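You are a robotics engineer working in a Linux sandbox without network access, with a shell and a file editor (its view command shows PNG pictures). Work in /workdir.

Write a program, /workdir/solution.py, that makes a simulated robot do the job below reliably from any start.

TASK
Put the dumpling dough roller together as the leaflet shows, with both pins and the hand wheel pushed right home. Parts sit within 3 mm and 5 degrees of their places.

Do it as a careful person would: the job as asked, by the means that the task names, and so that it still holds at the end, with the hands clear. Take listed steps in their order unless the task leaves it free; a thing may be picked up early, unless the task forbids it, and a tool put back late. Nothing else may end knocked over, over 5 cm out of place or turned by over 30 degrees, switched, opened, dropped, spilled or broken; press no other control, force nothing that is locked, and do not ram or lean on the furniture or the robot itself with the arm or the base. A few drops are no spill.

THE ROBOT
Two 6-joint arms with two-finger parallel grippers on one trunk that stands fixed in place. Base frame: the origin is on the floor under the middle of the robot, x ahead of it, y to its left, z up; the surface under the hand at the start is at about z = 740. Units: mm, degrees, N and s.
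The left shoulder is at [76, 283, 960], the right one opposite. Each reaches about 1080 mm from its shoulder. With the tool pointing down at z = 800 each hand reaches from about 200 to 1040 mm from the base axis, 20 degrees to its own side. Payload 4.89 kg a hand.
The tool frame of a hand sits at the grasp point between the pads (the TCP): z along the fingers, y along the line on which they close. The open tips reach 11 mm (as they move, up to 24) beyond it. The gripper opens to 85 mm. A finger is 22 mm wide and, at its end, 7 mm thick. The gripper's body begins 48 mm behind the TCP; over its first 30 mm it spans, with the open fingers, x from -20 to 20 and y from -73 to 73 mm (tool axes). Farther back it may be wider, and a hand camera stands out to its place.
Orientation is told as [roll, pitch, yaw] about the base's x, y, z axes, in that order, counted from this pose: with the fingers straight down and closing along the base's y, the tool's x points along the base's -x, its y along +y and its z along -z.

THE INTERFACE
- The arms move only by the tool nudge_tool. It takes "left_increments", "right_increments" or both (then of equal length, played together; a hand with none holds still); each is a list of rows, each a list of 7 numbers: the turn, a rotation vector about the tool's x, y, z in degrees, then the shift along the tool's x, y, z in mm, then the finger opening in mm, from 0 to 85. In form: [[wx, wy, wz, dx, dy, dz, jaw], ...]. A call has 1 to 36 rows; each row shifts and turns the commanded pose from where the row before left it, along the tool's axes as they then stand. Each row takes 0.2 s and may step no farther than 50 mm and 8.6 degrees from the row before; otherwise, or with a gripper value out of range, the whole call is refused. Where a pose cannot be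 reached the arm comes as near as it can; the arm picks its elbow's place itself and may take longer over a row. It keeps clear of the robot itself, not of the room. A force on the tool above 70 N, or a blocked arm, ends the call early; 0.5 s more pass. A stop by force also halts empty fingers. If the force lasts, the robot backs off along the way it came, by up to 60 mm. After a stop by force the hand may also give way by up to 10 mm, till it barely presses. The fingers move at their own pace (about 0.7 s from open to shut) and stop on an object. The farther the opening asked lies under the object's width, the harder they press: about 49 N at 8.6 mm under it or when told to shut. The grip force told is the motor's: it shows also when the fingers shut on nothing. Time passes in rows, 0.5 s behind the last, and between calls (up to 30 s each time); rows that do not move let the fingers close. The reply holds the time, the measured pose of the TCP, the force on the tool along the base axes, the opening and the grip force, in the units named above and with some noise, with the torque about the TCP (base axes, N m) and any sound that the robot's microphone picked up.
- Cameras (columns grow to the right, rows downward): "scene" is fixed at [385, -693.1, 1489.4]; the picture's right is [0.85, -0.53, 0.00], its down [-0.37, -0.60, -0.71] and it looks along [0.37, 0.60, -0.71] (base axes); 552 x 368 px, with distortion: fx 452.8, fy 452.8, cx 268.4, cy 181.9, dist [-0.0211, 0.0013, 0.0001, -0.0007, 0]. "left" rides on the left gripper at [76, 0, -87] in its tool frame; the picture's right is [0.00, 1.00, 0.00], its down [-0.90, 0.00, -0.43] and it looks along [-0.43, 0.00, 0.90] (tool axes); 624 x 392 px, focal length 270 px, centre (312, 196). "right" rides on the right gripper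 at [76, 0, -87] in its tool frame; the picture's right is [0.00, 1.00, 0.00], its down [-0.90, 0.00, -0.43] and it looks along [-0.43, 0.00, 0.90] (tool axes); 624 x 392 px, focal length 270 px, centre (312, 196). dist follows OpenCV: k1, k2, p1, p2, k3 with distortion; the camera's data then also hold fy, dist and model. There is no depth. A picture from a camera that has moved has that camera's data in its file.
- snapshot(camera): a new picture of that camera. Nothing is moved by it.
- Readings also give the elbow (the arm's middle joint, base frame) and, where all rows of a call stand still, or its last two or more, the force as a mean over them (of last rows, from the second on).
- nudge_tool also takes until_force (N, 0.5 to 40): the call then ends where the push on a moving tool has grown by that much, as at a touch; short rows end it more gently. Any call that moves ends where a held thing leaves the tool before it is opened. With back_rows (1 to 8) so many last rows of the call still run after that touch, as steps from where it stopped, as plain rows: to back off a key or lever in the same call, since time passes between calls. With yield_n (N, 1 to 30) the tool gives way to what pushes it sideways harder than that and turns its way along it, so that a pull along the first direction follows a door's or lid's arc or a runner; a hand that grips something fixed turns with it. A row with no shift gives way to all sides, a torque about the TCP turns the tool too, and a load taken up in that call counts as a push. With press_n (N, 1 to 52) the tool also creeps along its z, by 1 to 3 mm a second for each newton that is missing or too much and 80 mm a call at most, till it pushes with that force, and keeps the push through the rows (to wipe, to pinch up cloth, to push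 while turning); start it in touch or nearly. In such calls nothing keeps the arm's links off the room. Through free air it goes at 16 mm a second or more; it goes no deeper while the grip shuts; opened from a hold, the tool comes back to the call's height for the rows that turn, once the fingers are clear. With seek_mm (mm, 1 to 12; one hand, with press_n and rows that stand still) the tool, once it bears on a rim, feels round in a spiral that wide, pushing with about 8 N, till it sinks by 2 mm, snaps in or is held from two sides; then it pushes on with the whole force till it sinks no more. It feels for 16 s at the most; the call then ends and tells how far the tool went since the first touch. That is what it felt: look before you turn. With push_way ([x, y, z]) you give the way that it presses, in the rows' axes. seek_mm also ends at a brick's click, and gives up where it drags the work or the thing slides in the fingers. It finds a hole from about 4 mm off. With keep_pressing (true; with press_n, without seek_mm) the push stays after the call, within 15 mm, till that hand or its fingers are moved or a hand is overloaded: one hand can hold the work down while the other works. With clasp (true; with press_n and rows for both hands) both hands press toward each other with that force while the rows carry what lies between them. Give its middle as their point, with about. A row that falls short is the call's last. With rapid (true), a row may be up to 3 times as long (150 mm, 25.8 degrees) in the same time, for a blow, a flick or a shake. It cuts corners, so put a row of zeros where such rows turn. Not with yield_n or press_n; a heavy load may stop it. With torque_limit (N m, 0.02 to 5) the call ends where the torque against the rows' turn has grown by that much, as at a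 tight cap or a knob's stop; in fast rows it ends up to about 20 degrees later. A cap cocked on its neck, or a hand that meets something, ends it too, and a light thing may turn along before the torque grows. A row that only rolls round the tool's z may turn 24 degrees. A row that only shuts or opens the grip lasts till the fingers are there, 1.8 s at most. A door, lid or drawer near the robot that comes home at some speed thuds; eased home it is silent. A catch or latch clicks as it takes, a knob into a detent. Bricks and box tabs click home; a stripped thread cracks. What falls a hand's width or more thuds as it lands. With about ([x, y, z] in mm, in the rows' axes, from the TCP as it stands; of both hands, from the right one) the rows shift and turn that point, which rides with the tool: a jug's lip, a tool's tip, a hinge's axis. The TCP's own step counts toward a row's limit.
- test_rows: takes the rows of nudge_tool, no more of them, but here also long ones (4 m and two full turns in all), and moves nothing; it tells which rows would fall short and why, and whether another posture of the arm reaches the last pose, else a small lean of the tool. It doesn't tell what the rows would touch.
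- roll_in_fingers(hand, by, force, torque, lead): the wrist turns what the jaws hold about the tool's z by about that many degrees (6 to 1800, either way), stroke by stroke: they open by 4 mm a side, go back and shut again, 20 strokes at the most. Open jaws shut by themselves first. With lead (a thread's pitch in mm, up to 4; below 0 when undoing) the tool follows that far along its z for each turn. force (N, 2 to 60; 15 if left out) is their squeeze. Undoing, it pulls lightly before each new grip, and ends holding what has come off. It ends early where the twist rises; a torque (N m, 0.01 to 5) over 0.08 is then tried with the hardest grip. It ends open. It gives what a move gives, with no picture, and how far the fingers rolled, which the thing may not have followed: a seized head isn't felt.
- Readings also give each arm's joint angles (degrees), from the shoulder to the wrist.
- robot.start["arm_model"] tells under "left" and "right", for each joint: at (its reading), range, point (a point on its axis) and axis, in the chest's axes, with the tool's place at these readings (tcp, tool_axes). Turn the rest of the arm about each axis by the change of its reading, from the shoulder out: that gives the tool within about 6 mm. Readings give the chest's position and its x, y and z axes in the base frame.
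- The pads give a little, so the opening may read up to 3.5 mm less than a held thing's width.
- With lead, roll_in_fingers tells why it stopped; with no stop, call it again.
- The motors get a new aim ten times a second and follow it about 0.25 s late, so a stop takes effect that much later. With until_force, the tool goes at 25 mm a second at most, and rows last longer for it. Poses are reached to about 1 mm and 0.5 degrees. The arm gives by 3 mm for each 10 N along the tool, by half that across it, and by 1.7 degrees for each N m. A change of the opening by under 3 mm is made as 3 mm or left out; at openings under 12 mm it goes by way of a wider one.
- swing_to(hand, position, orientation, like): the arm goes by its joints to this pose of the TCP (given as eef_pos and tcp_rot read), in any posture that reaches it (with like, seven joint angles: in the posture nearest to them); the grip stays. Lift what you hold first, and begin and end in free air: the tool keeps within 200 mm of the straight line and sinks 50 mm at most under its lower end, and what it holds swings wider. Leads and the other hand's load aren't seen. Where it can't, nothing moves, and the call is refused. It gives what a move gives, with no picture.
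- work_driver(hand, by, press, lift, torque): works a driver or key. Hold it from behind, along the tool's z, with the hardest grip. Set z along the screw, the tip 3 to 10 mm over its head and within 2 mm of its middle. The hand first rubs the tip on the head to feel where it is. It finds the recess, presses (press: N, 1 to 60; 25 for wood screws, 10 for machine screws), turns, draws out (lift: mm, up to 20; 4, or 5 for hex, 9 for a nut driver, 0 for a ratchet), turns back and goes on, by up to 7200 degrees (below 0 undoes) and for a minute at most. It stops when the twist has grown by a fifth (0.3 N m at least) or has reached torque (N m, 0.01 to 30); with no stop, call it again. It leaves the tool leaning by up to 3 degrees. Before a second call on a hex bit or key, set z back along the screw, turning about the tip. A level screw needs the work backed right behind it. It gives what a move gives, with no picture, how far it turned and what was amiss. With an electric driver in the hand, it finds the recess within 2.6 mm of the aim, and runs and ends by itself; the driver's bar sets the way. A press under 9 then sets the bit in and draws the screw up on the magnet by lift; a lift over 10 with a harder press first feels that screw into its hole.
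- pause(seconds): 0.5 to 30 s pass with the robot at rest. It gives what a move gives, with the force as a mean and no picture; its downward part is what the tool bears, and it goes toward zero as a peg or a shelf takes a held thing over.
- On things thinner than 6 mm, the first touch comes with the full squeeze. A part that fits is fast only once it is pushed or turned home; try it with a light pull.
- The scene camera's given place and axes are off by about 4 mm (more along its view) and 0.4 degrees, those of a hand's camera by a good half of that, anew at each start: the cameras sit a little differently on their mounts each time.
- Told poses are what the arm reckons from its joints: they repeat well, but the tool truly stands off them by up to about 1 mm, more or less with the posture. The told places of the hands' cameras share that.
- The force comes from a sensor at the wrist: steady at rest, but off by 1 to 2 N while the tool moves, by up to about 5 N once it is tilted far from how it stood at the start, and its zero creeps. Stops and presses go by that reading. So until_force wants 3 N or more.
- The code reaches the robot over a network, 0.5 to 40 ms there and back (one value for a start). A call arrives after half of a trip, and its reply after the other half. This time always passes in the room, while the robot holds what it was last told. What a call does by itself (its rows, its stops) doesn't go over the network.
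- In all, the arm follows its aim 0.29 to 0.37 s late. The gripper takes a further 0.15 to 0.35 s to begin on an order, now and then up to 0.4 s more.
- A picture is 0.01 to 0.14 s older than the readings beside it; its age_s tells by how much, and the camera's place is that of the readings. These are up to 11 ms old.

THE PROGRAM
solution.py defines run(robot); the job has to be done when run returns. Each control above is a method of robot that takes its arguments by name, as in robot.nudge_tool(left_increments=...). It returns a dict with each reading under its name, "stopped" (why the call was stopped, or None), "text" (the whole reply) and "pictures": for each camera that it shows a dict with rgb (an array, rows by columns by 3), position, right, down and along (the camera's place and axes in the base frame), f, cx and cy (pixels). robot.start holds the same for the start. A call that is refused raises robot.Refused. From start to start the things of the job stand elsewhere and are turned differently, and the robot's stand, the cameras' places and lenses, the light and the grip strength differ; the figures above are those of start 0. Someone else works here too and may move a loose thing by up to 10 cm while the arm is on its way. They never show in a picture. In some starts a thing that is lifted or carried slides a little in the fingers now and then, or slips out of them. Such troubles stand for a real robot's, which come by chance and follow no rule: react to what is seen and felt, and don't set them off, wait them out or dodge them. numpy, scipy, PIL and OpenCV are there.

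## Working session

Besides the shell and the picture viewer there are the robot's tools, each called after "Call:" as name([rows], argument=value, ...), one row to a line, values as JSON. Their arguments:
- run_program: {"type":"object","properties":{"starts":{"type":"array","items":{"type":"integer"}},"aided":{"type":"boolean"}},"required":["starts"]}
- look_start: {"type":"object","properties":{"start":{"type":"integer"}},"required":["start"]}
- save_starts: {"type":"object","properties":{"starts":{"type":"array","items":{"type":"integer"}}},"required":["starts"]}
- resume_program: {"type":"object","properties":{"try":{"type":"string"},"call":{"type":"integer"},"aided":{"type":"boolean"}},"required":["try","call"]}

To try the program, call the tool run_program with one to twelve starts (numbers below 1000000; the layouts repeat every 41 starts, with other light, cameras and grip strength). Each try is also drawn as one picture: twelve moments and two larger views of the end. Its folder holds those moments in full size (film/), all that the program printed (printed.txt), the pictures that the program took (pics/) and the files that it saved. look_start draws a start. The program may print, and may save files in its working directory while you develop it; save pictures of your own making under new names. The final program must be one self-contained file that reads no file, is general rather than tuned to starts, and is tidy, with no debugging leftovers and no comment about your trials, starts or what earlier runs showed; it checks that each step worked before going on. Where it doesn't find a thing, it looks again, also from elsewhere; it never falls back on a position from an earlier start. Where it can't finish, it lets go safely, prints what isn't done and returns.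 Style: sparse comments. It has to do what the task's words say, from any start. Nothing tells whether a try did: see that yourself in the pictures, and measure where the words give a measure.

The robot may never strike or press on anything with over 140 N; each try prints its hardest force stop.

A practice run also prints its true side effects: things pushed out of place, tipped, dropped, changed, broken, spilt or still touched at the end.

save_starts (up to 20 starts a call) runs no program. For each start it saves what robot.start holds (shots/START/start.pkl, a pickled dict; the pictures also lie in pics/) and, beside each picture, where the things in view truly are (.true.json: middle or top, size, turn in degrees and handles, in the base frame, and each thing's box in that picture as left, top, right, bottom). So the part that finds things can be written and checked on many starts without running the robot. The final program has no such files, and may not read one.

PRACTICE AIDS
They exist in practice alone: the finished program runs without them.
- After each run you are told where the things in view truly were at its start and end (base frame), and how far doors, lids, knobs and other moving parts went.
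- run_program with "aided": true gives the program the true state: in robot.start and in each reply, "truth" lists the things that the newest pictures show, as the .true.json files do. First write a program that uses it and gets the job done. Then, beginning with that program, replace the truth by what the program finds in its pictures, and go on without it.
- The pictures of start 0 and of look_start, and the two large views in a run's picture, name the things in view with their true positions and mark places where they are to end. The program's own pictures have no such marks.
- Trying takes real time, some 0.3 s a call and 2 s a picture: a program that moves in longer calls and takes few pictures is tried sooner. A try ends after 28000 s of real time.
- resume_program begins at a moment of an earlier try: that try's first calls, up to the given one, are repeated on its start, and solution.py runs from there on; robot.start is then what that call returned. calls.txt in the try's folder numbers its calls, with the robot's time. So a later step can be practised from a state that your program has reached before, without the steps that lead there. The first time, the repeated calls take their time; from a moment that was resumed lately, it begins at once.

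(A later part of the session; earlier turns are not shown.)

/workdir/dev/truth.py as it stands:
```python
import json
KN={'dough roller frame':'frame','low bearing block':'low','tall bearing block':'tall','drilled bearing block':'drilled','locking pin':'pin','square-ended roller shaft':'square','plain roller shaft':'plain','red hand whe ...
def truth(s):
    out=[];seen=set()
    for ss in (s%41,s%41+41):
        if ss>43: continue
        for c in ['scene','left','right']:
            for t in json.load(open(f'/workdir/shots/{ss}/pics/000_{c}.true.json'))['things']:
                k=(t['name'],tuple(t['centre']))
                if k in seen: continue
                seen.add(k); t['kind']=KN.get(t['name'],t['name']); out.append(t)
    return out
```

```bash
cd /workdir; cat src/e_see.py
```

```text
# ---------------------------------------------------------------- pictures

def ramp(v, low, high):
    return np.clip((v - low) / (high - low), 0, 1)


def tones(rgb):
    """Per pixel: green against red, green against blue, and brightness, all as logarithms."""
    light = np.log(cv2.GaussianBlur(rgb.astype(np.float32), (0, 0), 0.8) + 6)
    return np.dstack([light[..., 1] - light[..., 0], light[..., 1] - light[..., 2], light.mean(2)])


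def table_tone(rgb):
    t = tones(rgb)[:230].reshape(-1, 3)
    green = t[:, 0] + t[:, 1]
    mint = (green > 0.16) & (green < 0.48) & (t[:, 0] > -0.02) & (t[:, 2] > 4.3)
    return np.median(t[mint], 0) if mint.sum() > 500 else np.array([0.15, 0.12, 5.1], np.float32)


def colour_maps(rgb, reference):
    """How well each pixel fits each material, judged against the table's colour."""
    a, b, light = np.moveaxis(tones(rgb) - reference, 2, 0)
    mint = ramp(np.hypot((a + b) / 2.1, a - b), 0.075, 0.04)
    if (mint > 0.9).sum() > 5000:
        light = light - np.median(light[mint > 0.9])
    plain = ramp(a, -0.32, -0.26) * ramp(a, -0.05, -0.09) * ramp(b, 0.24, 0.16)
    brass = ramp(b, 0.2, 0.4) * ramp(a, 0.05, -0.05)
    maps = {"table": mint * ramp(light, -1.5, -1.1),
            "board": ramp(np.hypot(a + 0.125, b + 0.135), 0.085, 0.05) * ramp(light, -0.25, -0.4) * ramp(light, -1.3, -0.9),
            "brass": brass * ramp(b + 1.6 * a, -0.3, -0.1), "wood": ramp(b, 0.1, 0.2) * ramp(b + 1.6 * a, -0.1, -0.3) * ramp(a, -0.9, -0.8),
            "red": ramp(a + b, -0.4, -0.65) * ramp(b, 0.45, 0.3), "green": ramp(np.minimum(a, b), 0.06, 0.16),
            "pale": plain * np.maximum(ramp(light, -0.5, -0.25), ramp(b, -0.08, -0.04) * ramp(light, -1.2, -0.9)),
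            "dark": ramp(b, 0.2, 0.1) * ramp(a, -0.35, -0.25) * ramp(a, 0.1, 0.0) * ramp(light, -0.7, -1.0)}
    maps["ground"] = np.maximum(maps["table"], maps["board"])
    maps["thin"] = cv2.dilate(maps["pale"], np.ones((3, 3)))
    return {name: (255 * m).astype(np.uint8) for name, m in maps.items()}


def sample(image, uv):
    uv = uv.astype(np.float32)
    flat = uv.reshape(len(uv), -1, 2)
    out = cv2.remap(image, flat[..., 0], flat[..., 1], cv2.INTER_LINEAR)
    return out.reshape(uv.shape[:-1] + image.shape[2:]).astype(np.float32)


class Picture:
    def __init__(self, data, arm):
        self.arm, self.f, self.centre = arm, data["f"], np.array([data["cx"], data["cy"]]) - 0.5
        axes = Rotation.from_matrix(np.array([data["right"], data["down"], data["along"]]).T).as_matrix()
        self.told = pose(data["position"], axes)
        self.tool = self.told @ inv(CAMERA)
        self.error = np.eye(4)
        self.maps = colour_maps(data["rgb"], arm.tone)
        soft = np.sqrt(data["rgb"].astype(np.float32) + 4) / 2
        self.slopes = cv2.Scharr(soft, -1, 1, 0), cv2.Scharr(soft, -1, 0, 1)
        self.clear = 255 - self.cover([(hand_shape(arm.width), self.tool)], 5 if arm.calibrated else 12)
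        self.clear[:4], self.clear[-4:], self.clear[:, :4], self.clear[:, -4:] = 0, 0, 0, 0

    @property
    def T(self):
        return self.told @ self.arm.mount @ self.error

    def project(self, pts):
        c = apply(inv(self.T), pts)
        return np.where(c[..., 2:] > 15, c[..., :2] / np.maximum(c[..., 2:], 15) * self.f + self.centre, -1e4)

    def cover(self, bodies, grow):
        mask = np.zeros(self.maps["table"].shape, np.uint8)
        for shape, T in bodies:
            for solid in shape.solids:
                c = apply(inv(self.T) @ T, solid)
                front, back = c[c[:, 2] > 20][:, None], c[c[:, 2] <= 20][None]
                if front.size:
                    cut = front + (back - front) * (front[..., 2:] - 20) / (front[..., 2:] - back[..., 2:])
                    c = np.vstack([front[:, 0], cut.reshape(-1, 3)])
                    cv2.fillConvexPoly(mask, cv2.convexHull((c[:, :2] / c[:, 2:] * self.f + self.centre).astype(np.int32)), 255)
        return cv2.dilate(mask, cv2.getStructuringElement(cv2.MORPH_ELLIPSE, (2 * grow + 1,) * 2))

    def shows(self, pts, others):
        """Which points lie in the picture, hidden neither by the hand nor by the other things."""
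        if not len(pts):
            return np.zeros(0, bool)
        seen = sample(self.clear, self.project(pts)) > 250
        eye = self.T[:3, 3]
        rays = unit(pts - eye)
        for thing in others:
            to = thing.middle - eye
            near = seen & (to @ to - np.maximum(rays @ to, 0) ** 2 < thing.shape.radius ** 2)
            if near.any():
                back = inv(thing.T)
                seen[near] = ~thing.shape.hides(apply(back, eye), apply(back, pts[near]))
        return seen

    def edges(self, thing, others, most=400):
        """The thing's edge points in view: place, pixel, outward normal, and whether they are on its outline."""
        shape, eye = thing.shape, self.T[:3, 3]
        span = np.linalg.norm(thing.middle - eye)
        own_eye = apply(inv(thing.T), eye)
        if np.abs(self.project(thing.middle) - self.centre).max() > 330 + 600 * shape.radius / span and span > 2 * shape.radius:
            return None
        rim = shape.rim(own_eye)
        index = np.flatnonzero(rim | shape.sharp)
        count = int(most * 220 / span * np.sqrt(shape.radius / 25))
        index = index[np.linspace(0, len(index) - 1, min(len(index), count)).astype(int)]
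        index = index[self.shows(apply(thing.T, shape.points[index]), others)]
        index = index[~shape.hides(own_eye, shape.points[index])]
        if len(index) < 6:
            return None
        rot, pts = thing.T[:3, :3], apply(thing.T, shape.points[index])
        uv = self.project(pts)
        normal = unit(self.project(pts + 0.1 * shape.tangents[index] @ rot.T) - uv)[:, ::-1] * (-1, 1)
        out = self.project(pts + 0.1 * (shape.side1[index] + shape.side2[index]) @ rot.T) - uv
        normal *= np.where((out * normal).sum(1) < 0, -1, 1)[:, None]
        return pts, uv, normal, rim[index]

    def leverage(self, pts, normal, axes):
        """Pixels that each point moves along its normal per mm and degree of a twist in these axes."""
        c = apply(inv(self.T), pts)
        pull = np.c_[normal, -(normal * c[:, :2]).sum(1) / c[:, 2]] * self.f / c[:, 2:]
        pull = pull @ self.T[:3, :3].T @ axes[:3, :3]
        return np.c_[pull, np.radians(np.cross(apply(inv(axes), pts), pull))]

    def contrast(self, uv, normal, steps):
        """The strength of picture edges at these steps along the normals, and how squarely they cross."""
        at = uv[:, None] + steps[:, None] * normal[:, None]
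        gx, gy = (sample(s, at) for s in self.slopes)
        nx, ny = normal[:, 0, None, None], normal[:, 1, None, None]
        across, along = np.linalg.norm(gx * nx + gy * ny, axis=2), np.linalg.norm(gy * nx - gx * ny, axis=2)
        return across, ramp(across / (along + 1e-3), 1.2, 2.5)

    def border(self, uv, normal, steps, colour):
        """Near 1 where the colour ends at these steps along the normals."""
        inner, outer = (sample(self.maps[colour], uv[:, None] + (steps + s)[:, None] * normal[:, None]) for s in (-1.8, 2.2))
        return (inner - outer) / 255

    def offsets(self, uv, normal, reach):
        """Where the nearest edge lies along each normal, and how sure that is."""
        steps = np.arange(-reach - 0.5, reach + 0.6, 0.5)
        strength, square = self.contrast(uv, normal, steps)
        left, mid, right = strength[:, :-2], strength[:, 1:-1], strength[:, 2:]
        merit = (mid >= left) * (mid > right) * mid * square[:, 1:-1] * np.exp(-1.4 * (steps[1:-1] / reach) ** 2)
        best = np.arange(len(uv)), merit.argmax(1)
        bend = np.minimum(left[best] - 2 * mid[best] + right[best], -1e-6)
        found = steps[1:-1][best[1]] + np.clip(0.25 * (left[best] - right[best]) / bend, -0.5, 0.5)
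        return found, ramp(mid[best], 3, 12) * square[:, 1:-1][best] * (merit[best] > 0)


# ---------------------------------------------------------------- fitting models to pictures

COLOURS = {"frame": "pale", "leaflet": "pale", "board": "board", "left board": "board", "right board": "board",
           "tray": "pale", "square": "pale", "plain": "pale", "pin": "pale", "low": "brass", "tall": "brass",
           "drilled": "brass", "yellow": "brass", "green": "green", "wheel": "red"}
MARKS = {"frame": (box((-41, 41), (-68, -62, -56, -50, -46), [11.2]), "red"),
         "pin": (box([0], (-50, -45, -40, -35), [0]), "dark"), "wheel": (box((25, 32, 39, 46), [0], [-43]), "wood")}
FREE, FLAT = (4, 4, 4, 6, 6, 8), (5, 5, 0.05, 0.01, 0.01, 3)


def search(thing, pictures, others, spread, axes=None):
    """Tries many small moves of the thing at once and takes the one that suits edges and colour best."""
    axes = pose(thing.middle) if axes is None else axes
    steps, tables, levers = np.arange(-24.0, 25), [], []
    for picture in pictures:
        seen = picture.edges(thing, others, 250)
        if seen is not None:
            pts, uv, normal, rim = seen
            pitch = np.clip(170 / np.linalg.norm(thing.middle - picture.T[:3, 3]), 0.7, 1.2)
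            strength, square = picture.contrast(uv, normal, steps * pitch)
            tables.append(ramp(strength, 3, 16) * square + rim[:, None] * picture.border(uv, normal, steps * pitch, COLOURS[thing.kind]))
            levers.append(picture.leverage(pts, normal, axes) * spread / pitch)
    if not tables:
        return
    table, lever = np.vstack(tables), np.vstack(levers).astype(np.float32)
    table[:, [0, -1]] = 0
    rng, rows = np.random.default_rng(0), np.arange(len(table)) * len(steps)
    moves = np.vstack([np.zeros(6), rng.normal(size=(400, 6))])
    for blur, width in ((2.0, 0.45), (1.5, 0.3), (1.0, 0.2), (0.7, 0.12), (0.5, 0.07), (0.4, 0)):
        cells = np.clip(moves.astype(np.float32) @ lever.T + 24.5, 0, 48).astype(np.int32) + rows
        merit = ndimage.gaussian_filter1d(table, blur, axis=1).ravel()[cells].mean(1) - 0.002 * (moves ** 2).sum(1)
        moves = moves[np.argsort(-merit)[:12]]
        moves = np.vstack([moves, np.repeat(moves, 20, axis=0) + width * rng.normal(size=(240, 6))])
    thing.T = axes @ twist(moves[0] * spread) @ inv(axes) @ thing.T


def fit(things, pictures, others=(), spread=FREE, reaches=(3, 2.5, 2, 2), axes=None, calibrate=False):
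    """Moves the things until their edges match the pictures; with `calibrate` the cameras are adjusted too.

    `spread` is how far each may be off (mm, degrees) in `axes`, `reaches` are the search widths in pixels.
    """
    arms = list(dict.fromkeys(p.arm for p in pictures)) if calibrate else []
    pivots = [pose(t.middle) if axes is None else axes for t in things]
    starts = [inv(pivot) @ t.T for pivot, t in zip(pivots, things)]
    spreads = list(np.broadcast_to(spread, (len(things), 6)))
    if calibrate:
        spreads += [(3, 3, 5, 0.3, 0.3, 0.3)] * len(arms) + [(0.4, 0.4, 0.4, 0.05, 0.05, 0.05)] * len(pictures)
    stiff = 1 / np.concatenate(spreads) ** 2
    state = np.zeros((len(spreads), 6))
    if calibrate:
        state[len(things):] = [untwist(a.mount) for a in arms] + [untwist(p.error) for p in pictures]
    for reach in reaches:
        H, g = np.diag(stiff), -stiff * state.ravel()
        for (i, thing), (j, picture) in itertools.product(enumerate(things), enumerate(pictures)):
            seen = picture.edges(thing, [t for t in (*things, *others) if t is not thing])
            if seen is None:
                continue
            pts, uv, normal, _ = seen
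            off, sure = picture.offsets(uv, normal, reach)
            weight = sure / (1 + (off / max(reach / 3, 0.6)) ** 2) ** 1.5
            J, blocks = picture.leverage(pts, normal, pivots[i] @ pose(state[i, :3])), [i]
            if calibrate:
                J = np.c_[J, np.tile(-picture.leverage(pts, normal, picture.T), 2)]
                blocks += [len(things) + arms.index(picture.arm), len(things) + len(arms) + j]
            cells = (6 * np.array(blocks)[:, None] + np.arange(6)).ravel()
            H[np.ix_(cells, cells)] += J.T @ (J * weight[:, None])
            g[cells] += J.T @ (weight * off)
        for row, change in zip(state, np.linalg.solve(H, g).reshape(-1, 6)):
            row[:] = np.r_[row[:3] + change[:3], untwist(twist(change) @ twist(row))[3:]]
        for thing, pivot, start, row in zip(things, pivots, starts, state):
            thing.T = pivot @ twist(row) @ start
        for arm, row in zip(arms, state[len(things):]):
            arm.mount = twist(row)
        for picture, row in zip(pictures, state[len(things) + len(arms):]):
            picture.error = twist(row)


def judge(thing, pictures, others=()):
    """How well the pictures bear the thing out, from 0 to about 1."""
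    others = [t for t in others if t is not thing]
    colour, sums = COLOURS[thing.kind], np.zeros((4, 2))
    marks, paint = MARKS.get(thing.kind, (np.zeros((0, 3)), None))
    for picture in pictures:
        seen = picture.edges(thing, others)
        if seen is None:
            continue
        _, uv, normal, rim = seen
        strength, square = picture.contrast(uv, normal, np.array([-0.5, 0, 0.5]))
        sums[0] += (ramp(strength, 3, 12) * square).max(1).sum(), len(uv)
        sums[1] += picture.border(uv, normal, np.zeros(1), colour)[rim].sum(), rim.sum()
        pts = apply(thing.T, thing.shape.inside)
        uv = picture.project(pts[picture.shows(pts, others)])
        if len(uv):
            sums[2] += (sample(picture.maps[colour], uv) - sample(picture.maps["table"], uv)).sum() / 255, len(uv)
        pts = apply(thing.T, marks)
        uv = picture.project(pts[picture.shows(pts + 20 * unit(picture.T[:3, 3] - pts), others + [thing])])
        if len(uv):
            sums[3] += (sample(picture.maps[paint], uv) / 255 - 0.35).sum(), len(uv)
    thing.parts = sums[:, 0] / (sums[:, 1] + (10, 5, 3, 2))
    return float(thing.parts @ (0.5, 0.35, 0.2, 0.25))


# ---------------------------------------------------------------- searching

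BLOCKS = ("low", "tall", "drilled")
UPRIGHT, FLIPPED, ON_SIDE, ON_END = np.eye(4), turn(X, 180), turn(Y, 90), turn(X, 90)
RESTS = {"low": [UPRIGHT, FLIPPED, ON_SIDE, ON_END], "drilled": [UPRIGHT, FLIPPED, ON_SIDE, ON_END],
         "tall": [UPRIGHT, ON_SIDE, ON_END], "tray": [UPRIGHT, FLIPPED],
         "wheel": [UPRIGHT, turn(Y, -90), turn(Y, 114)], "yellow": [UPRIGHT, ON_END], "green": [UPRIGHT, ON_END]}
HALF_TURN = [np.eye(4), turn(Z, 180)]
SYMMETRIES = {"low": HALF_TURN, "drilled": HALF_TURN, "tray": HALF_TURN, "yellow": HALF_TURN, "green": HALF_TURN,
              "board": HALF_TURN, "tall": HALF_TURN + [turn(X, 180), turn(Y, 180)]}


def resting(kind, rest, height=TABLE):
    return shift(z=height - apply(rest, SHAPES[kind].corners)[:, 2].min()) @ rest


class Volume:
    """For the cells of a grid over the table: what colours the pictures show there."""
    CELL, LAYER, LAYERS, BORDER = 4.0, 6.0, 22, 70

    def __init__(self, pictures, known=(), top=None, low=(280, -820), high=(1280, 780)):
        self.origin = np.array([*low, TABLE])
        self.size = tuple(int((b - a) / self.CELL) + 1 for a, b in zip(low, high))
        self.pictures, self.fields = pictures, {}
        self.clear = [p.clear & ~p.cover([(t.shape, t.T) for t in known if "board" not in t.kind], 3) for p in pictures]
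        self.views = self.gather(lambda p: 255)
        self.top = self.table_top() if top is None else top
        self.on_table = np.zeros(self.size, np.uint8)
        cv2.fillConvexPoly(self.on_table, ((self.top - low) / self.CELL)[:, ::-1].astype(np.int32), 1)
        self.on_table = cv2.erode(self.on_table, np.ones((11, 11)))

    def table_top(self):
        mint = self.gather(lambda p: p.maps["table"])[0] > 0.5 * self.views[0] + 0.3
        patches = ndimage.label(ndimage.binary_opening(mint, iterations=2))[0]
        cells = np.argwhere(np.isin(patches, np.flatnonzero(np.bincount(patches.ravel())[1:] > 1000) + 1))
        return cells[ConvexHull(cells).vertices] * self.CELL + self.origin[:2]

    def gather(self, image_of):
        total = np.zeros((self.LAYERS, *self.size), np.float32)
        for picture, clear in zip(self.pictures, self.clear):
            image = clear & image_of(picture)
            P = np.c_[np.diag([picture.f, picture.f, 0])[:, :2], [*picture.centre, 1]] @ (inv(picture.T) @ pose(self.origin))[:3]
            rows, columns = np.ogrid[:self.size[0], :self.size[1]]
            for k in range(self.LAYERS):
                H = np.c_[P[:, 1] * self.CELL, P[:, 0] * self.CELL, P[:, 2] * (k + 0.5) * self.LAYER + P[:, 3]]
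                ahead = H[2, 0] * columns + H[2, 1] * rows + H[2, 2] > 20
                total[k] += ahead * cv2.warpPerspective(image, H, self.size[::-1], flags=cv2.INTER_LINEAR | cv2.WARP_INVERSE_MAP)
        return total / 255

    def field(self, colour):
        """Near 1 where all pictures show that colour, below 0 where some see through to the ground."""
        if colour not in self.fields:
            ground = "table" if colour == "board" else "ground"
            value = self.gather(lambda p: p.maps[colour]) - 1.2 * self.gather(lambda p: cv2.subtract(p.maps[ground], p.maps[colour]))
            value /= self.views + 1.2
            self.fields[colour] = np.pad(np.maximum(value, -0.5), ((0, 0), (self.BORDER,) * 2, (self.BORDER,) * 2))
        return self.fields[colour]

    def propose(self, kind, rest, heights, count):
        """The likeliest poses of a thing that rests like this."""
        shape = SHAPES[kind]
        field = self.field("thin" if kind == "pin" else COLOURS[kind])
        T = resting(kind, rest, 0)
        inside, beside = (p[p[:, 2] < self.LAYER * (self.LAYERS - 3)] for p in (apply(T, shape.inside), shape.beside(T)))
        stride = 1 + int(shape.radius // 70)
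        likely = cv2.dilate((field.max(0) > 0.22).astype(np.uint8), np.ones((3, 3), np.uint8))
        cells = np.argwhere((likely & np.pad(self.on_table, self.BORDER))[::stride, ::stride]) * stride
        if not len(cells):
            return []
        centres = (cells @ (field.shape[2], 1))[:, None]
        yaws = np.linspace(0, 360, 4 * int(np.clip(shape.radius / 6, 7, 15)), endpoint=False)
        tries = list(itertools.product(np.arange(220, 321, 4) if kind == "leaflet" else yaws, heights))

        def probe(field, pts, yaw, height):
            i, j, k = (apply(shift(z=height) @ turn(Z, yaw), pts) / (self.CELL, self.CELL, self.LAYER) - (0, 0, 0.5)).round().astype(int).T
            return field.ravel()[centres + (np.maximum(k, 0) * field.shape[1] + i) * field.shape[2] + j]

        merit = np.array([probe(field, inside, *t).mean(1) - 0.7 * np.maximum(probe(field, beside, *t), 0).mean(1) for t in tries])
        if kind in MARKS:
            marks, paint = MARKS[kind]
            merit += [0.4 * np.maximum(probe(self.field(paint), apply(T, marks), *t), 0).mean(1) for t in tries]
        yaws, found = np.array(tries)[:, 0], []
        period = 180 if any(abs(angle((rest @ S @ inv(rest))[:3, 0], -X) + angle((rest @ S @ inv(rest))[:3, 1], -Y)) < 1
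                            for S in SYMMETRIES.get(kind, ())) else 360
        while len(found) < count and merit.max() > max(0.1, 0.4 * found[0][0] if found else 0):
            t, c = np.unravel_index(merit.argmax(), merit.shape)
            at = self.origin + (*(cells[c] - self.BORDER) * self.CELL, tries[t][1])
            found.append((merit[t, c], pose(at) @ turn(Z, yaws[t]) @ T))
            alike = np.abs((yaws - yaws[t] + period / 2) % period - period / 2) < 50
            merit[np.ix_(alike, np.linalg.norm(cells - cells[c], axis=1) * self.CELL < 0.6 * shape.radius)] = 0
        return found


def gap(a, b):
    """The distance between two things; below 0 by how deep they reach into each other."""
    least = np.linalg.norm(a.middle - b.middle) - a.shape.radius - b.shape.radius
    if least > 0:
        return least + 20
    return min(q.shape.distance(apply(inv(q.T) @ p.T, p.shape.sparse)).min() for p, q in ((a, b), (b, a)))


def clashes(a, b):
    return gap(a, b) < -4 or COLOURS[a.kind] == COLOURS[b.kind] and np.linalg.norm(a.middle - b.middle) < 18


def best_views(thing, pictures, others, count):
    probes = apply(thing.T, thing.shape.inside[:25])
    worth = np.array([p.shows(probes, others).mean() / np.linalg.norm(p.T[:3, 3] - thing.middle) for p in pictures])
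    return [pictures[k] for k in np.argsort(-worth)[:count] if worth[k] > 0.2 * worth.max()]


def settle(thing, pictures, others, rounds=2):
    """Fits a thing from a rough pose and scores it; it has to rest on something."""
    others = [t for t in others if t is not thing]
    large = thing.shape.radius > 110
    views = best_views(thing, pictures, others, 9 if large else 5)
    spread = np.array(FLAT if large else FREE) * np.repeat((1, min(1, (40 / thing.shape.radius) ** 0.5)), 3)
    for _ in range(rounds):
        search(thing, views, others, spread)
    fit([thing], views, others, spread, (2.5, 2, 2))
    room = min([apply(thing.T, thing.shape.corners)[:, 2].min() - TABLE] + [gap(thing, t) for t in others])
    odd = thing.kind in ("low", "drilled", "tray") and thing.T[2, 2] < -0.7 or thing.kind in BLOCKS and abs(thing.T[2, 1]) > 0.7
    thing.score = judge(thing, views, others) - 0.025 * max(abs(room) - 2, 0) - 0.04 * odd
    return thing.score


def look_alikes(thing):
    """Other kinds and poses that the thing's pictures could be mistaken for."""
    kind, T = thing.kind, thing.T
    if kind in ("square", "plain"):
        return [(k, T @ shift(x) @ turn(Z, a) @ turn(X, roll)) for k, roll in (("plain", 0), ("square", 0), ("square", 45))
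                for a in (0, 180) for x in (-40, -30, -15, 0, 15, 30, 40)]
    if kind == "pin":
        return [(kind, T @ shift(y=y) @ turn(Z, a)) for y, a in ((-7, 0), (7, 0), (26, 180), (0, 180))]
    if kind == "wheel":
        return [(kind, T @ shift(x=1.5) @ turn(Z, a) @ shift(x=-1.5) @ turn(X, roll)) for a in (0, 180) for roll in range(0, 360, 30)]
    if kind in BLOCKS:
        bottom = apply(T, thing.shape.corners)[:, 2].min()
        yaw = heading(T[:2, 1] if abs(T[2, 1]) < 0.7 else T[:2, 2]) - 90
        base = shift(*T[:2, 3]) @ turn(Z, yaw)
        flat = [(k, base @ turn(Z, a) @ resting(k, rest, bottom)) for k in BLOCKS for rest in RESTS[k]
                for a in ((0, 90, 180, 270) if rest is ON_SIDE and abs(T[2, 0]) > 0.7 else (0,))]
        return [(kind, T @ turn(X, 180))] + [(kind, pose(thing.middle) @ turn(base[:3, :3] @ axis, a) @ pose(-thing.middle) @ T)
                                             for axis in (X, Y) for a in (-14, 14)] + flat
    nudges = [shift(6), shift(-6), shift(y=6), shift(y=-6), turn(Z, 4), turn(Z, -4)]
    return [(kind, T @ nudge) for nudge in nudges + [turn(Z, 180)] * (kind == "frame")]


def polish(thing, pictures, others, kinds):
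    """The best of a thing and its look-alikes of the given kinds."""
    others = [t for t in others if t is not thing]
    views = best_views(thing, pictures, others, 5)
    tries = [Thing(kind, T) for kind, T in look_alikes(thing) if kind in kinds]
    tries = sorted(tries, key=lambda t: -judge(t, views, others))[:8]
    for other in tries:
        settle(other, pictures, others, 1 + (thing.shape.radius > 110))
    best = max([thing] + tries, key=lambda t: t.score - 0.01 * (t is not thing))
    best.rivals = sorted([(round(t.score, 2), t.kind) for t in [thing] + tries if t is not best and (t.kind != best.kind or min(apart(t.T @ S, best.T)[1] for S in SYMMETRIES.get(t.kind, [np.eye(4)])) > 50)])[::-1][:3]
    return best


def find(kinds, volume, known, least=0.42):
    """The things of these kinds that best explain the pictures, as far as they are found."""
    tries = []
    for kind in dict.fromkeys(kinds):
        heights = (0,) if SHAPES[kind].radius > 110 else (0, 7, 15) if kind in ("square", "plain", "pin") else (0, 7)
        count = 3 + 2 * len(kinds) if kind == "pin" else 2 + len(kinds)
        tries += [Thing(kind, T) for rest in RESTS.get(kind, [UPRIGHT]) for _, T in volume.propose(kind, rest, heights, count)]
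    for thing in tries:
        settle(thing, volume.pictures, known, 1)
    left, found = list(kinds), []
    while left and tries:
        best = max(tries, key=lambda t: t.score)
        tries.remove(best)
        if best.score < least - 0.15:
            break
        best = polish(best, volume.pictures, known + found, left)
        if best.score < least:
            continue
        found.append(best)
        left.remove(best.kind)
        tries = [t for t in tries if t.kind in left and not clashes(t, best)]
        for thing in tries:
            if thing.score > 0.25 and gap(thing, best) < 25:
                settle(thing, volume.pictures, known + found, 1)
    return found
```

```bash
cd /workdir; cat dev/env.py dev/surv.py dev/plans.py dev/build.py dev/hook.py; ls dev runs
```

```text
import os; os.environ['OMP_NUM_THREADS']=os.environ['OPENBLAS_NUM_THREADS']='1'
import sys,glob,pickle,time,json
sys.path.insert(0,'/workdir/dev')
for _f in sorted(glob.glob('/workdir/src/*.py')): exec(compile(open(_f).read(),_f,'exec'))
from mont import mont
from truth import truth,KN
np.set_printoptions(precision=2,suppress=True,linewidth=170)
def rundir(run): return sorted(glob.glob(f'/workdir/runs/{run}'))[-1]
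def loadlog(run):
    d=rundir(run); out=[]
    with open(d+'/log.pkl','rb') as f:
        while True:
            try: out.append(pickle.load(f))
            except EOFError: break
    files=[f for f in sorted(glob.glob(d+'/pics/*.png'),key=lambda f:int(f.split('/')[-1].split('_')[0])) if '/000_' not in f]
    for n,kw,rep in out:
        for c,p in rep['pictures'].items():
            p['file']=f'{d}/pics/000_{c}.png' if n=='start' else files.pop(0)
    return out
def withrgb(p): return dict(p,rgb=cv2.imread(p['file'])[...,::-1].copy())
class Fake:
    def __init__(s,start): s.start=dict(start,pictures={c:withrgb(p) for c,p in start['pictures'].items()})
def loadpics(run,first=0,last=None,arms=None):
    L=loadlog(run); arms=arms or {h:Arm(Fake(L[0][2]),h) for h in HANDS}; P=[]; k=0
    for n,kw,rep in L[1:]:
        if n=='snapshot':
            (h,p),=rep['pictures'].items()
            if k>=first and (last is None or k<last): P.append(Picture(withrgb(p),arms[h])); P[-1].file=p['file']; P[-1].eef=arms[h].pose
            k+=1
        elif 'left_width' in rep:
            for a in arms.values(): a.read(rep)
    return arms,P
def draw(p,things,k=2,crop=None,gamma=.7,col=(255,0,255)):
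    im=cv2.resize((255*(cv2.imread(p.file)/255.)**gamma).astype(np.uint8),None,fx=k,fy=k,interpolation=cv2.INTER_CUBIC)
    for t in things:
        s=p.edges(t,[o for o in things if o is not t])
        if s is None: continue
        for u,n in zip(s[1],s[2]):
            d=n[::-1]*(1,-1)*.6
            cv2.line(im,tuple(((u-d+.5)*k*8-4).astype(int)),tuple(((u+d+.5)*k*8-4).astype(int)),col,1,cv2.LINE_AA,3)
    return im if crop is None else im[int(crop[1]*k):int(crop[3]*k),int(crop[0]*k):int(crop[2]*k)]
PAL={'table':(60,110,60),'board':(130,70,70),'brass':(0,200,255),'wood':(30,80,150),'red':(0,0,255),'green':(0,255,0),'pale':(255,255,255),'dark':(200,0,200)}
def classes(p): return (np.clip(sum(p.maps[c][...,None]/255.*np.array(v) for c,v in PAL.items()),0,255)*(.3+.7*(p.clear>0))[...,None]).astype(np.uint8)
def world(s):
    arms,P=loadpics(f'012_start{s}'); P=P[1:9]+P[10:]
    th,m,er,top=pickle.load(open(f'/workdir/dev/world{s}.pkl','rb'))
    for h in HANDS: arms[h].mount=m[h]
    for p,e in zip(P,er): p.error=e
    return arms,P,[Thing(*t) for t in th],top
def around(P,T,at,n=3,w=60):
    probe=Thing('low',pose(at)); out=[]
    for p in best_views(probe,P,[],n):
        u=np.clip(p.project(np.array(at,float)),w,(624-w,392-w)).astype(int); c=(u[0]-w,u[1]-w,u[0]+w,u[1]+w)
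        out.append(draw(p,T,3,c))
    return out
exec(open('/workdir/dev/env.py').read())
def compare(s,things):
    out=[]
    for t in things:
        c=[u for u in truth(s) if u['kind']==t.kind]
        if not c or 'board' in t.kind: continue
        m=apply(t.T,SHAPES[t.kind].middle if t.kind!='wheel' else (20.5,0,0)); u=min(c,key=lambda u:np.linalg.norm(m-u['centre'])); e=m-u['centre']
        tilt=angle(t.T[:3,2],Z); bad=np.linalg.norm(e)>3
        out.append(f"{'!!' if bad else ''}{t.kind} {t.score:.2f}"+(f"/{t.rivals[0][1]} {t.rivals[0][0]}" if t.rivals and t.rivals[0][0]>t.score-.12 else '')+(f" {e.round(1)} tilt {tilt:.0f}/{u['tilt']}" if bad else f" e{np.linalg.norm(e):.1f}"))
    return '; '.join(out)
for s in map(int,sys.argv[1:]):
    t0=time.time()
    arms,P=loadpics(f'012_start{s}'); P=P[1:9]+P[10:]
    V=Volume(P); known=[]
    for kinds in (['leaflet'],['frame'],['board','board']): known+=find(kinds,V,known)
    fit(known,P,[],FLAT,(6,5,4,3,2.5,2,2),calibrate=True)
    known[2:]=[Thing(h+' board',shift(*b.T[:2,3],TABLE)@turn(Z,(heading(b.T[:2,0]))%180-180)) for h,b in zip(HANDS,sorted(known[2:],key=lambda b:-b.T[1,3]))]
    V=Volume(P,known,V.top); parts=[]
    for kinds in (['wheel','green','yellow'],['low','low','tall','tall','drilled','drilled'],['square','plain','tray'],['pin','pin']):
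        f=find(kinds,V if 'pin' not in kinds else Volume(P,known+parts,V.top),known+parts); parts+=f
        if len(f)<len(kinds): print('MISSING',kinds,[t.kind for t in f])
    fit(known+parts,P,[],[FLAT]*4+[(3,3,3,3,3,3)]*len(parts),(2.5,2,2,2),calibrate=True)
    print(s,f'{time.time()-t0:.0f}s',[untwist(arms[h].mount).round(2).tolist() for h in HANDS],'leaflet',untwist(known[0].T)[[0,1,5]])
    print('  ',compare(s,known+parts))
    pickle.dump(([(t.kind,t.T) for t in known+parts],{h:a.mount for h,a in arms.items()},[p.error for p in P],V.top),open(f'/workdir/dev/world{s}.pkl','wb'))
exec(open('/workdir/dev/env.py').read())
def desc(m,part): 
    return f"{m.arm.hand[0]}{angle((part@m.G)[:3,2],-Z):.0f}>{angle((m.target@m.G)[:3,2],-Z):.0f}"+(f"s{m.short}" if m.short else '')
for s in map(int,sys.argv[1:]):
    th,m,er,top=pickle.load(open(f'/workdir/dev/world{s}.pkl','rb')); T=[Thing(*t) for t in th]
    arms=[Arm(Fake(loadlog(f'012_start{s}')[0][2]),h) for h in HANDS]; F=T[1]; out=[]
    for seat in seats():
        t0=time.time(); opts=[]
        for p in T:
            if p.kind==seat.kind and not p.built:
                upright(p); opts.append((*plan(arms,p,seat,F.T@seat.T,F.T[:3,:3]@seat.way,T,top),p))
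        c,moves,p=min(opts,key=lambda o:o[0]); at=p.T; d=[]
        for mv in moves: d.append(desc(mv,at)); at=mv.target
        out.append(f"{seat.kind} {c:.1f} {' '.join(d)} ({time.time()-t0:.0f}s)"); p.T=F.T@seat.T; p.built=True
    print(s,untwist(F.T)[[0,1,5]].round(),'; '.join(out),flush=True)
import sys,glob
def source(main=None):
    fs=sorted(glob.glob('/workdir/src/*.py'))
    return ''.join(open(f).read() for f in fs)+(open(main).read() if main else '')
if __name__=='__main__':
    a=sys.argv[1:]
    s=source(a[1] if len(a)>1 else None)
    if a and a[0]=='dev': s+=open('/workdir/dev/hook.py').read()
    compile(s,'solution.py','exec'); open('/workdir/solution.py','w').write(s); print(s.count('\n'),'lines')


class _Log:
    def __init__(s, r): s.r, s.start, s.Refused, s.log = r, r.start, r.Refused, []; s.put('start', {}, r.start)
    def put(s, n, kw, rep):
        import pickle
        rep = dict(rep, pictures={c: {k: v for k, v in p.items() if k != 'rgb'} for c, p in (rep.get('pictures') or {}).items()})
        with open('log.pkl', 'ab') as f: pickle.dump((n, kw, rep), f)
    def __getattr__(s, n):
        def call(**kw):
            rep = getattr(s.r, n)(**kw); s.put(n, kw, rep); return rep
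        return call
_run = run
def run(robot):
    _run(_Log(robot))
dev:
b22s.pkl
base0.py
both.sh
build.py
bundle.py
env.py
grip.py
hook.py
leaf.py
meas.py
mont.py
ov.py
plans.py
shapefit.py
surv.py
tab.py
truth.py
world0.pkl
world1.pkl
world12.pkl
world13.pkl
world2.pkl
world21.pkl
world35.pkl
world9.pkl

runs:
002_start1
005_start36
006_start36
007_start36
008_start36
009_start22
010_start22
011_start22
012_start0
012_start1
012_start12
012_start13
012_start2
012_start21
012_start35
012_start9
```

View /workdir/start0/pics/000_scene.png

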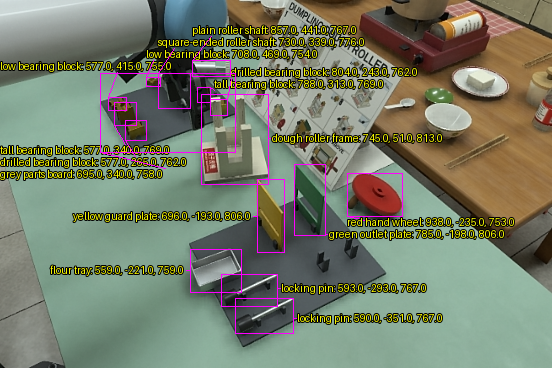

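```bash
cd /workdir; ls pics | head -50; cat dev/truth.py; python3 - <<'E'
import json
d=json.load(open('/workdir/shots/0/pics/000_scene.true.json')) if True else None
print(json.dumps(d)[:3500])
E
```

```text
a.png
b.png
c.png
leaf1.png
leaf2.png
m.png
import json
KN={'dough roller frame':'frame','low bearing block':'low','tall bearing block':'tall','drilled bearing block':'drilled','locking pin':'pin','square-ended roller shaft':'square','plain roller shaft':'plain','red hand wheel':'wheel','flour tray':'tray','yellow guard plate':'yellow','green outlet plate':'green','grey parts board':'board'}
def truth(s):
    out=[];seen=set()
    for ss in (s%41,s%41+41):
        if ss>43: continue
        for c in ['scene','left','right']:
            for t in json.load(open(f'/workdir/shots/{ss}/pics/000_{c}.true.json'))['things']:
                k=(t['name'],tuple(t['centre']))
                if k in seen: continue
                seen.add(k); t['kind']=KN.get(t['name'],t['name']); out.append(t)
    return out
{"time_s": 0.0, "things": [{"name": "dough roller frame", "centre": [745.0, 51.0, 813.0], "size": [140.0, 150.0, 147.0], "yaw": -112.0, "tilt": 0, "foot_top_z": [740.0, 887.0], "box": [201, 94, 268, 184]}, {"name": "low bearing block", "centre": [577.0, 415.0, 755.0], "size": [25.0, 42.0, 16.0], "yaw": -90.0, "tilt": 0, "foot_top_z": [747.0, 763.0], "box": [108, 97, 126, 110]}, {"name": "tall bearing block", "centre": [577.0, 340.0, 769.0], "size": [25.0, 42.0, 44.0], "yaw": -90.0, "tilt": 0, "foot_top_z": [747.0, 791.0], "box": [114, 102, 136, 125]}, {"name": "drilled bearing block", "centre": [577.0, 265.0, 762.0], "size": [25.0, 42.0, 30.0], "yaw": -90.0, "tilt": 0, "foot_top_z": [747.0, 777.0], "box": [125, 120, 146, 140]}, {"name": "locking pin", "centre": [593.0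, -293.0, 767.0], "size": [24.0, 109.0, 24.0], "yaw": -93.0, "tilt": 0, "foot_top_z": [755.0, 779.0], "box": [221, 274, 277, 306]}, {"name": "low bearing block", "centre": [708.0, 469.0, 754.0], "size": [25.0, 42.0, 16.0], "yaw": 40.0, "tilt": 16, "foot_top_z": [740.0, 769.0], "box": [146, 77, 160, 86]}, {"name": "tall bearing block", "centre": [788.0, 313.0, 769.0], "size": [25.0, 42.0, 44.0], "yaw": 35.0, "tilt": 0, "foot_top_z": [747.0, 791.0], "box": [197, 87, 210, 102]}, {"name": "drilled bearing block", "centre": [804.0, 243.0, 762.0], "size": [25.0, 42.0, 30.0], "yaw": 69.0, "tilt": 0, "foot_top_z": [747.0, 777.0], "box": [210, 99, 227, 115]}, {"name": "locking pin", "centre": [590.0, -351.0, 767.0], "size": [24.0, 109.0, 24.0], "yaw": -93.0, "tilt": 0, "foot_top_z": [755.0, 779.0], "box": [235, 298, 293, 333]}, {"name": "square-ended roller shaft", "centre": [730.0, 339.0, 776.0], "size": [182.0, 43.0, 43.0], "yaw": -90.0, "tilt": 0, "foot_top_z": [754.0, 797.0], "box": [158, 73, 190, 108]}, {"name": "plain roller shaft", "centre": [857.0, 441.0, 767.0], "size": [152.0, 43.0, 43.0], "yaw": 153.0, "tilt": 5, "foot_top_z": [739.0, 795.0], "box": [192, 60, 230, 76]}, {"name": "red hand wheel", "centre": [938.0, -235.0, 753.0], "size": [62.0, 119.0, 119.0], "yaw": 161.0, "tilt": 114, "foot_top_z": [700.0, 806.0], "box": [347, 173, 402, 216]}, {"name": "flour tray", "centre": [559.0, -221.0, 759.0], "size": [85.0, 58.0, 24.0], "yaw": -7.0, "tilt": 0, "foot_top_z": [747.0, 771.0], "box": [190, 249, 241, 292]}, {"name": "yellow guard plate", "centre": [696.0, -193.0, 806.0], "size": [100.0, 4.0, 118.0], "yaw": -93.0, "tilt": 0, "foot_top_z": [747.0, 865.0], "box": [257, 179, 284, 252]}, {"name": "green outlet plate", "centre": [785.0, -198.0, 806.0], "size": [100.0, 4.0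, 118.0], "yaw": -93.0, "tilt": 0, "foot_top_z": [747.0, 865.0], "box": [294, 164, 325, 235]}, {"name": "grey parts board", "centre": [695.0, 340.0, 758.0], "size": [250.0, 310.0, 37.0], "yaw": -90.0, "tilt": 0, "foot_top_z": [740.0, 777.0], "box": [100, 73, 235, 152]}]}
```

View /workdir/pics/leaf1.png

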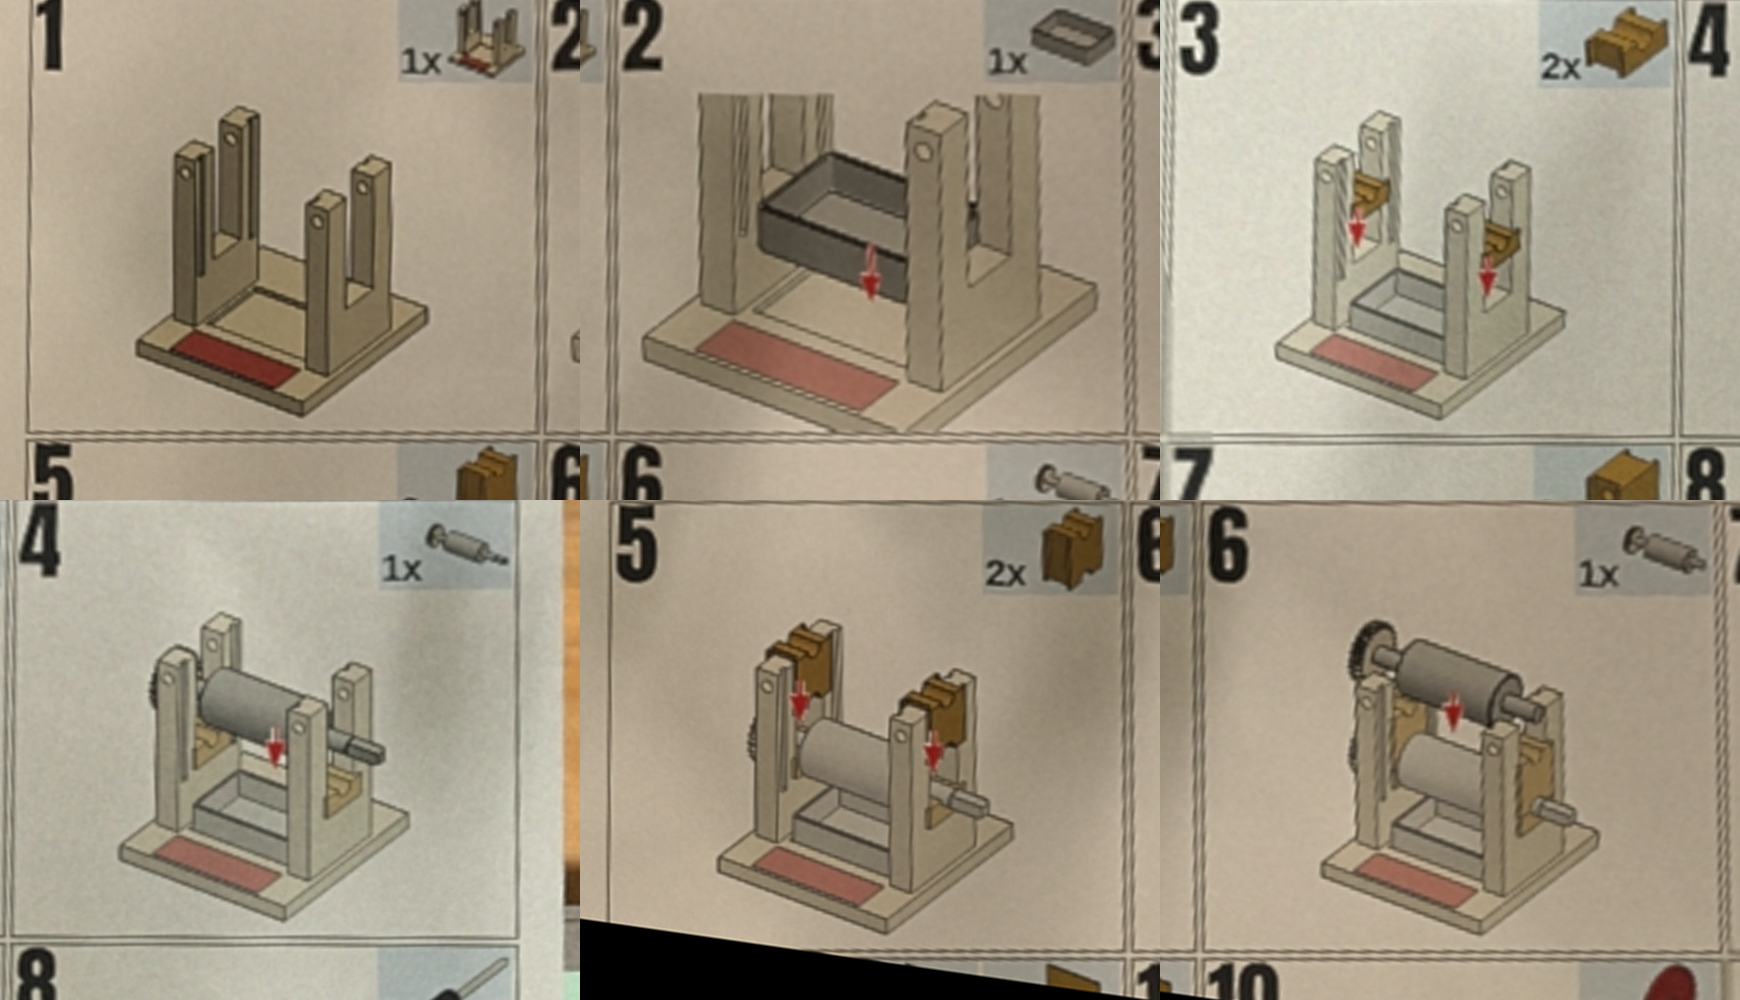

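```bash
cd /workdir; python3 - <<'E'
import sys; sys.path.insert(0,'dev')
from truth import truth
for s in range(41):
    T=truth(s); f=[t for t in T if t['kind']=='frame'][0]; w=[t for t in T if t['kind']=='wheel']
    w=w[0] if w else None
    print(s,f['centre'][:2],f['yaw'],'wheel',w and (w['centre'],w['yaw'],w['tilt']))
E
```

```text
0 [745.0, 51.0] -112.0 wheel ([938.0, -235.0, 753.0], 161.0, 114)
1 [676.0, 51.0] 9.0 wheel ([891.0, -286.0, 753.0], 162.0, 114)
2 [810.0, 31.0] 91.0 wheel ([947.0, -336.0, 796.0], -1.0, 11)
3 [750.0, -53.0] -67.0 wheel ([944.0, -377.0, 753.0], -175.0, 114)
4 [798.0, -36.0] -88.0 wheel ([864.0, -379.0, 806.0], -89.0, 0)
5 [819.0, -33.0] -107.0 wheel ([1048.0, -392.0, 753.0], 167.0, 114)
6 [691.0, -98.0] -169.0 wheel ([732.0, -529.0, 806.0], -92.0, 0)
7 [703.0, -105.0] -75.0 wheel ([701.0, -455.0, 806.0], -61.0, 0)
8 [688.0, -85.0] -48.0 wheel ([730.0, -414.0, 806.0], -90.0, 0)
9 [790.0, 73.0] -61.0 wheel ([1001.0, -286.0, 771.0], -162.0, 90)
10 [763.0, -146.0] 14.0 wheel ([780.0, -464.0, 806.0], -90.0, 0)
11 [854.0, -97.0] -19.0 wheel ([880.0, -464.0, 806.0], -90.0, 0)
12 [687.0, -73.0] -170.0 wheel ([730.0, -427.0, 806.0], -92.0, 0)
13 [896.0, -83.0] 116.0 wheel ([986.0, -407.0, 806.0], 67.0, 0)
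14 [799.0, -16.0] -93.0 wheel ([874.0, -389.0, 806.0], -90.0, 0)
15 [790.0, 9.0] -162.0 wheel ([757.0, -335.0, 806.0], 9.0, 0)
16 [797.0, -60.0] -116.0 wheel ([830.0, -435.0, 806.0], -92.0, 0)
17 [808.0, -29.0] 160.0 wheel ([987.0, -264.0, 753.0], -137.0, 114)
18 [742.0, 90.0] 95.0 wheel ([780.0, -314.0, 806.0], -90.0, 0)
19 [763.0, 13.0] -77.0 wheel ([852.0, -319.0, 806.0], 7.0, 0)
20 [833.0, -14.0] -74.0 wheel ([844.0, -370.0, 806.0], -22.0, 0)
21 [807.0, -32.0] 33.0 wheel ([912.0, -363.0, 799.0], 152.0, 0)
22 [710.0, -66.0] -16.0 wheel ([723.0, -469.0, 806.0], -94.0, 0)
23 [664.0, 44.0] -89.0 wheel ([891.0, -239.0, 753.0], 133.0, 114)
24 [671.0, 68.0] 10.0 wheel ([730.0, -264.0, 806.0], -90.0, 0)
25 [749.0, -43.0] -57.0 wheel ([780.0, -408.0, 806.0], -91.0, 0)
26 [670.0, -44.0] -90.0 wheel ([803.0, -467.0, 806.0], -44.0, 0)
27 [745.0, -50.0] -90.0 wheel ([798.0, -439.0, 806.0], -88.0, 0)
28 [758.0, -27.0] -93.0 wheel ([950.0, -534.0, 753.0], 172.0, 114)
29 [702.0, 26.0] -84.0 wheel ([859.0, -322.0, 806.0], 8.0, 0)
30 [762.0, 26.0] -85.0 wheel ([974.0, -269.0, 771.0], -149.0, 90)
31 [731.0, -140.0] 91.0 wheel ([858.0, -402.0, 806.0], 18.0, 0)
32 [750.0, -51.0] 107.0 wheel ([780.0, -414.0, 806.0], -90.0, 0)
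33 [805.0, -23.0] -88.0 wheel ([866.0, -427.0, 806.0], -7.0, 0)
34 [645.0, -100.0] -90.0 wheel ([726.0, -439.0, 806.0], -99.0, 0)
35 [854.0, -175.0] -95.0 wheel ([913.0, -529.0, 806.0], -89.0, 0)
36 [795.0, 0.0] -90.0 wheel ([847.0, -383.0, 806.0], -90.0, 0)
37 [845.0, -50.0] -90.0 wheel ([930.0, -414.0, 806.0], -90.0, 0)
38 [743.0, 12.0] 160.0 wheel ([772.0, -407.0, 806.0], -93.0, 0)
39 [746.0, -23.0] 12.0 wheel ([777.0, -377.0, 806.0], -90.0, 0)
40 [697.0, 38.0] -90.0 wheel ([804.0, -344.0, 806.0], -103.0, 0)
```

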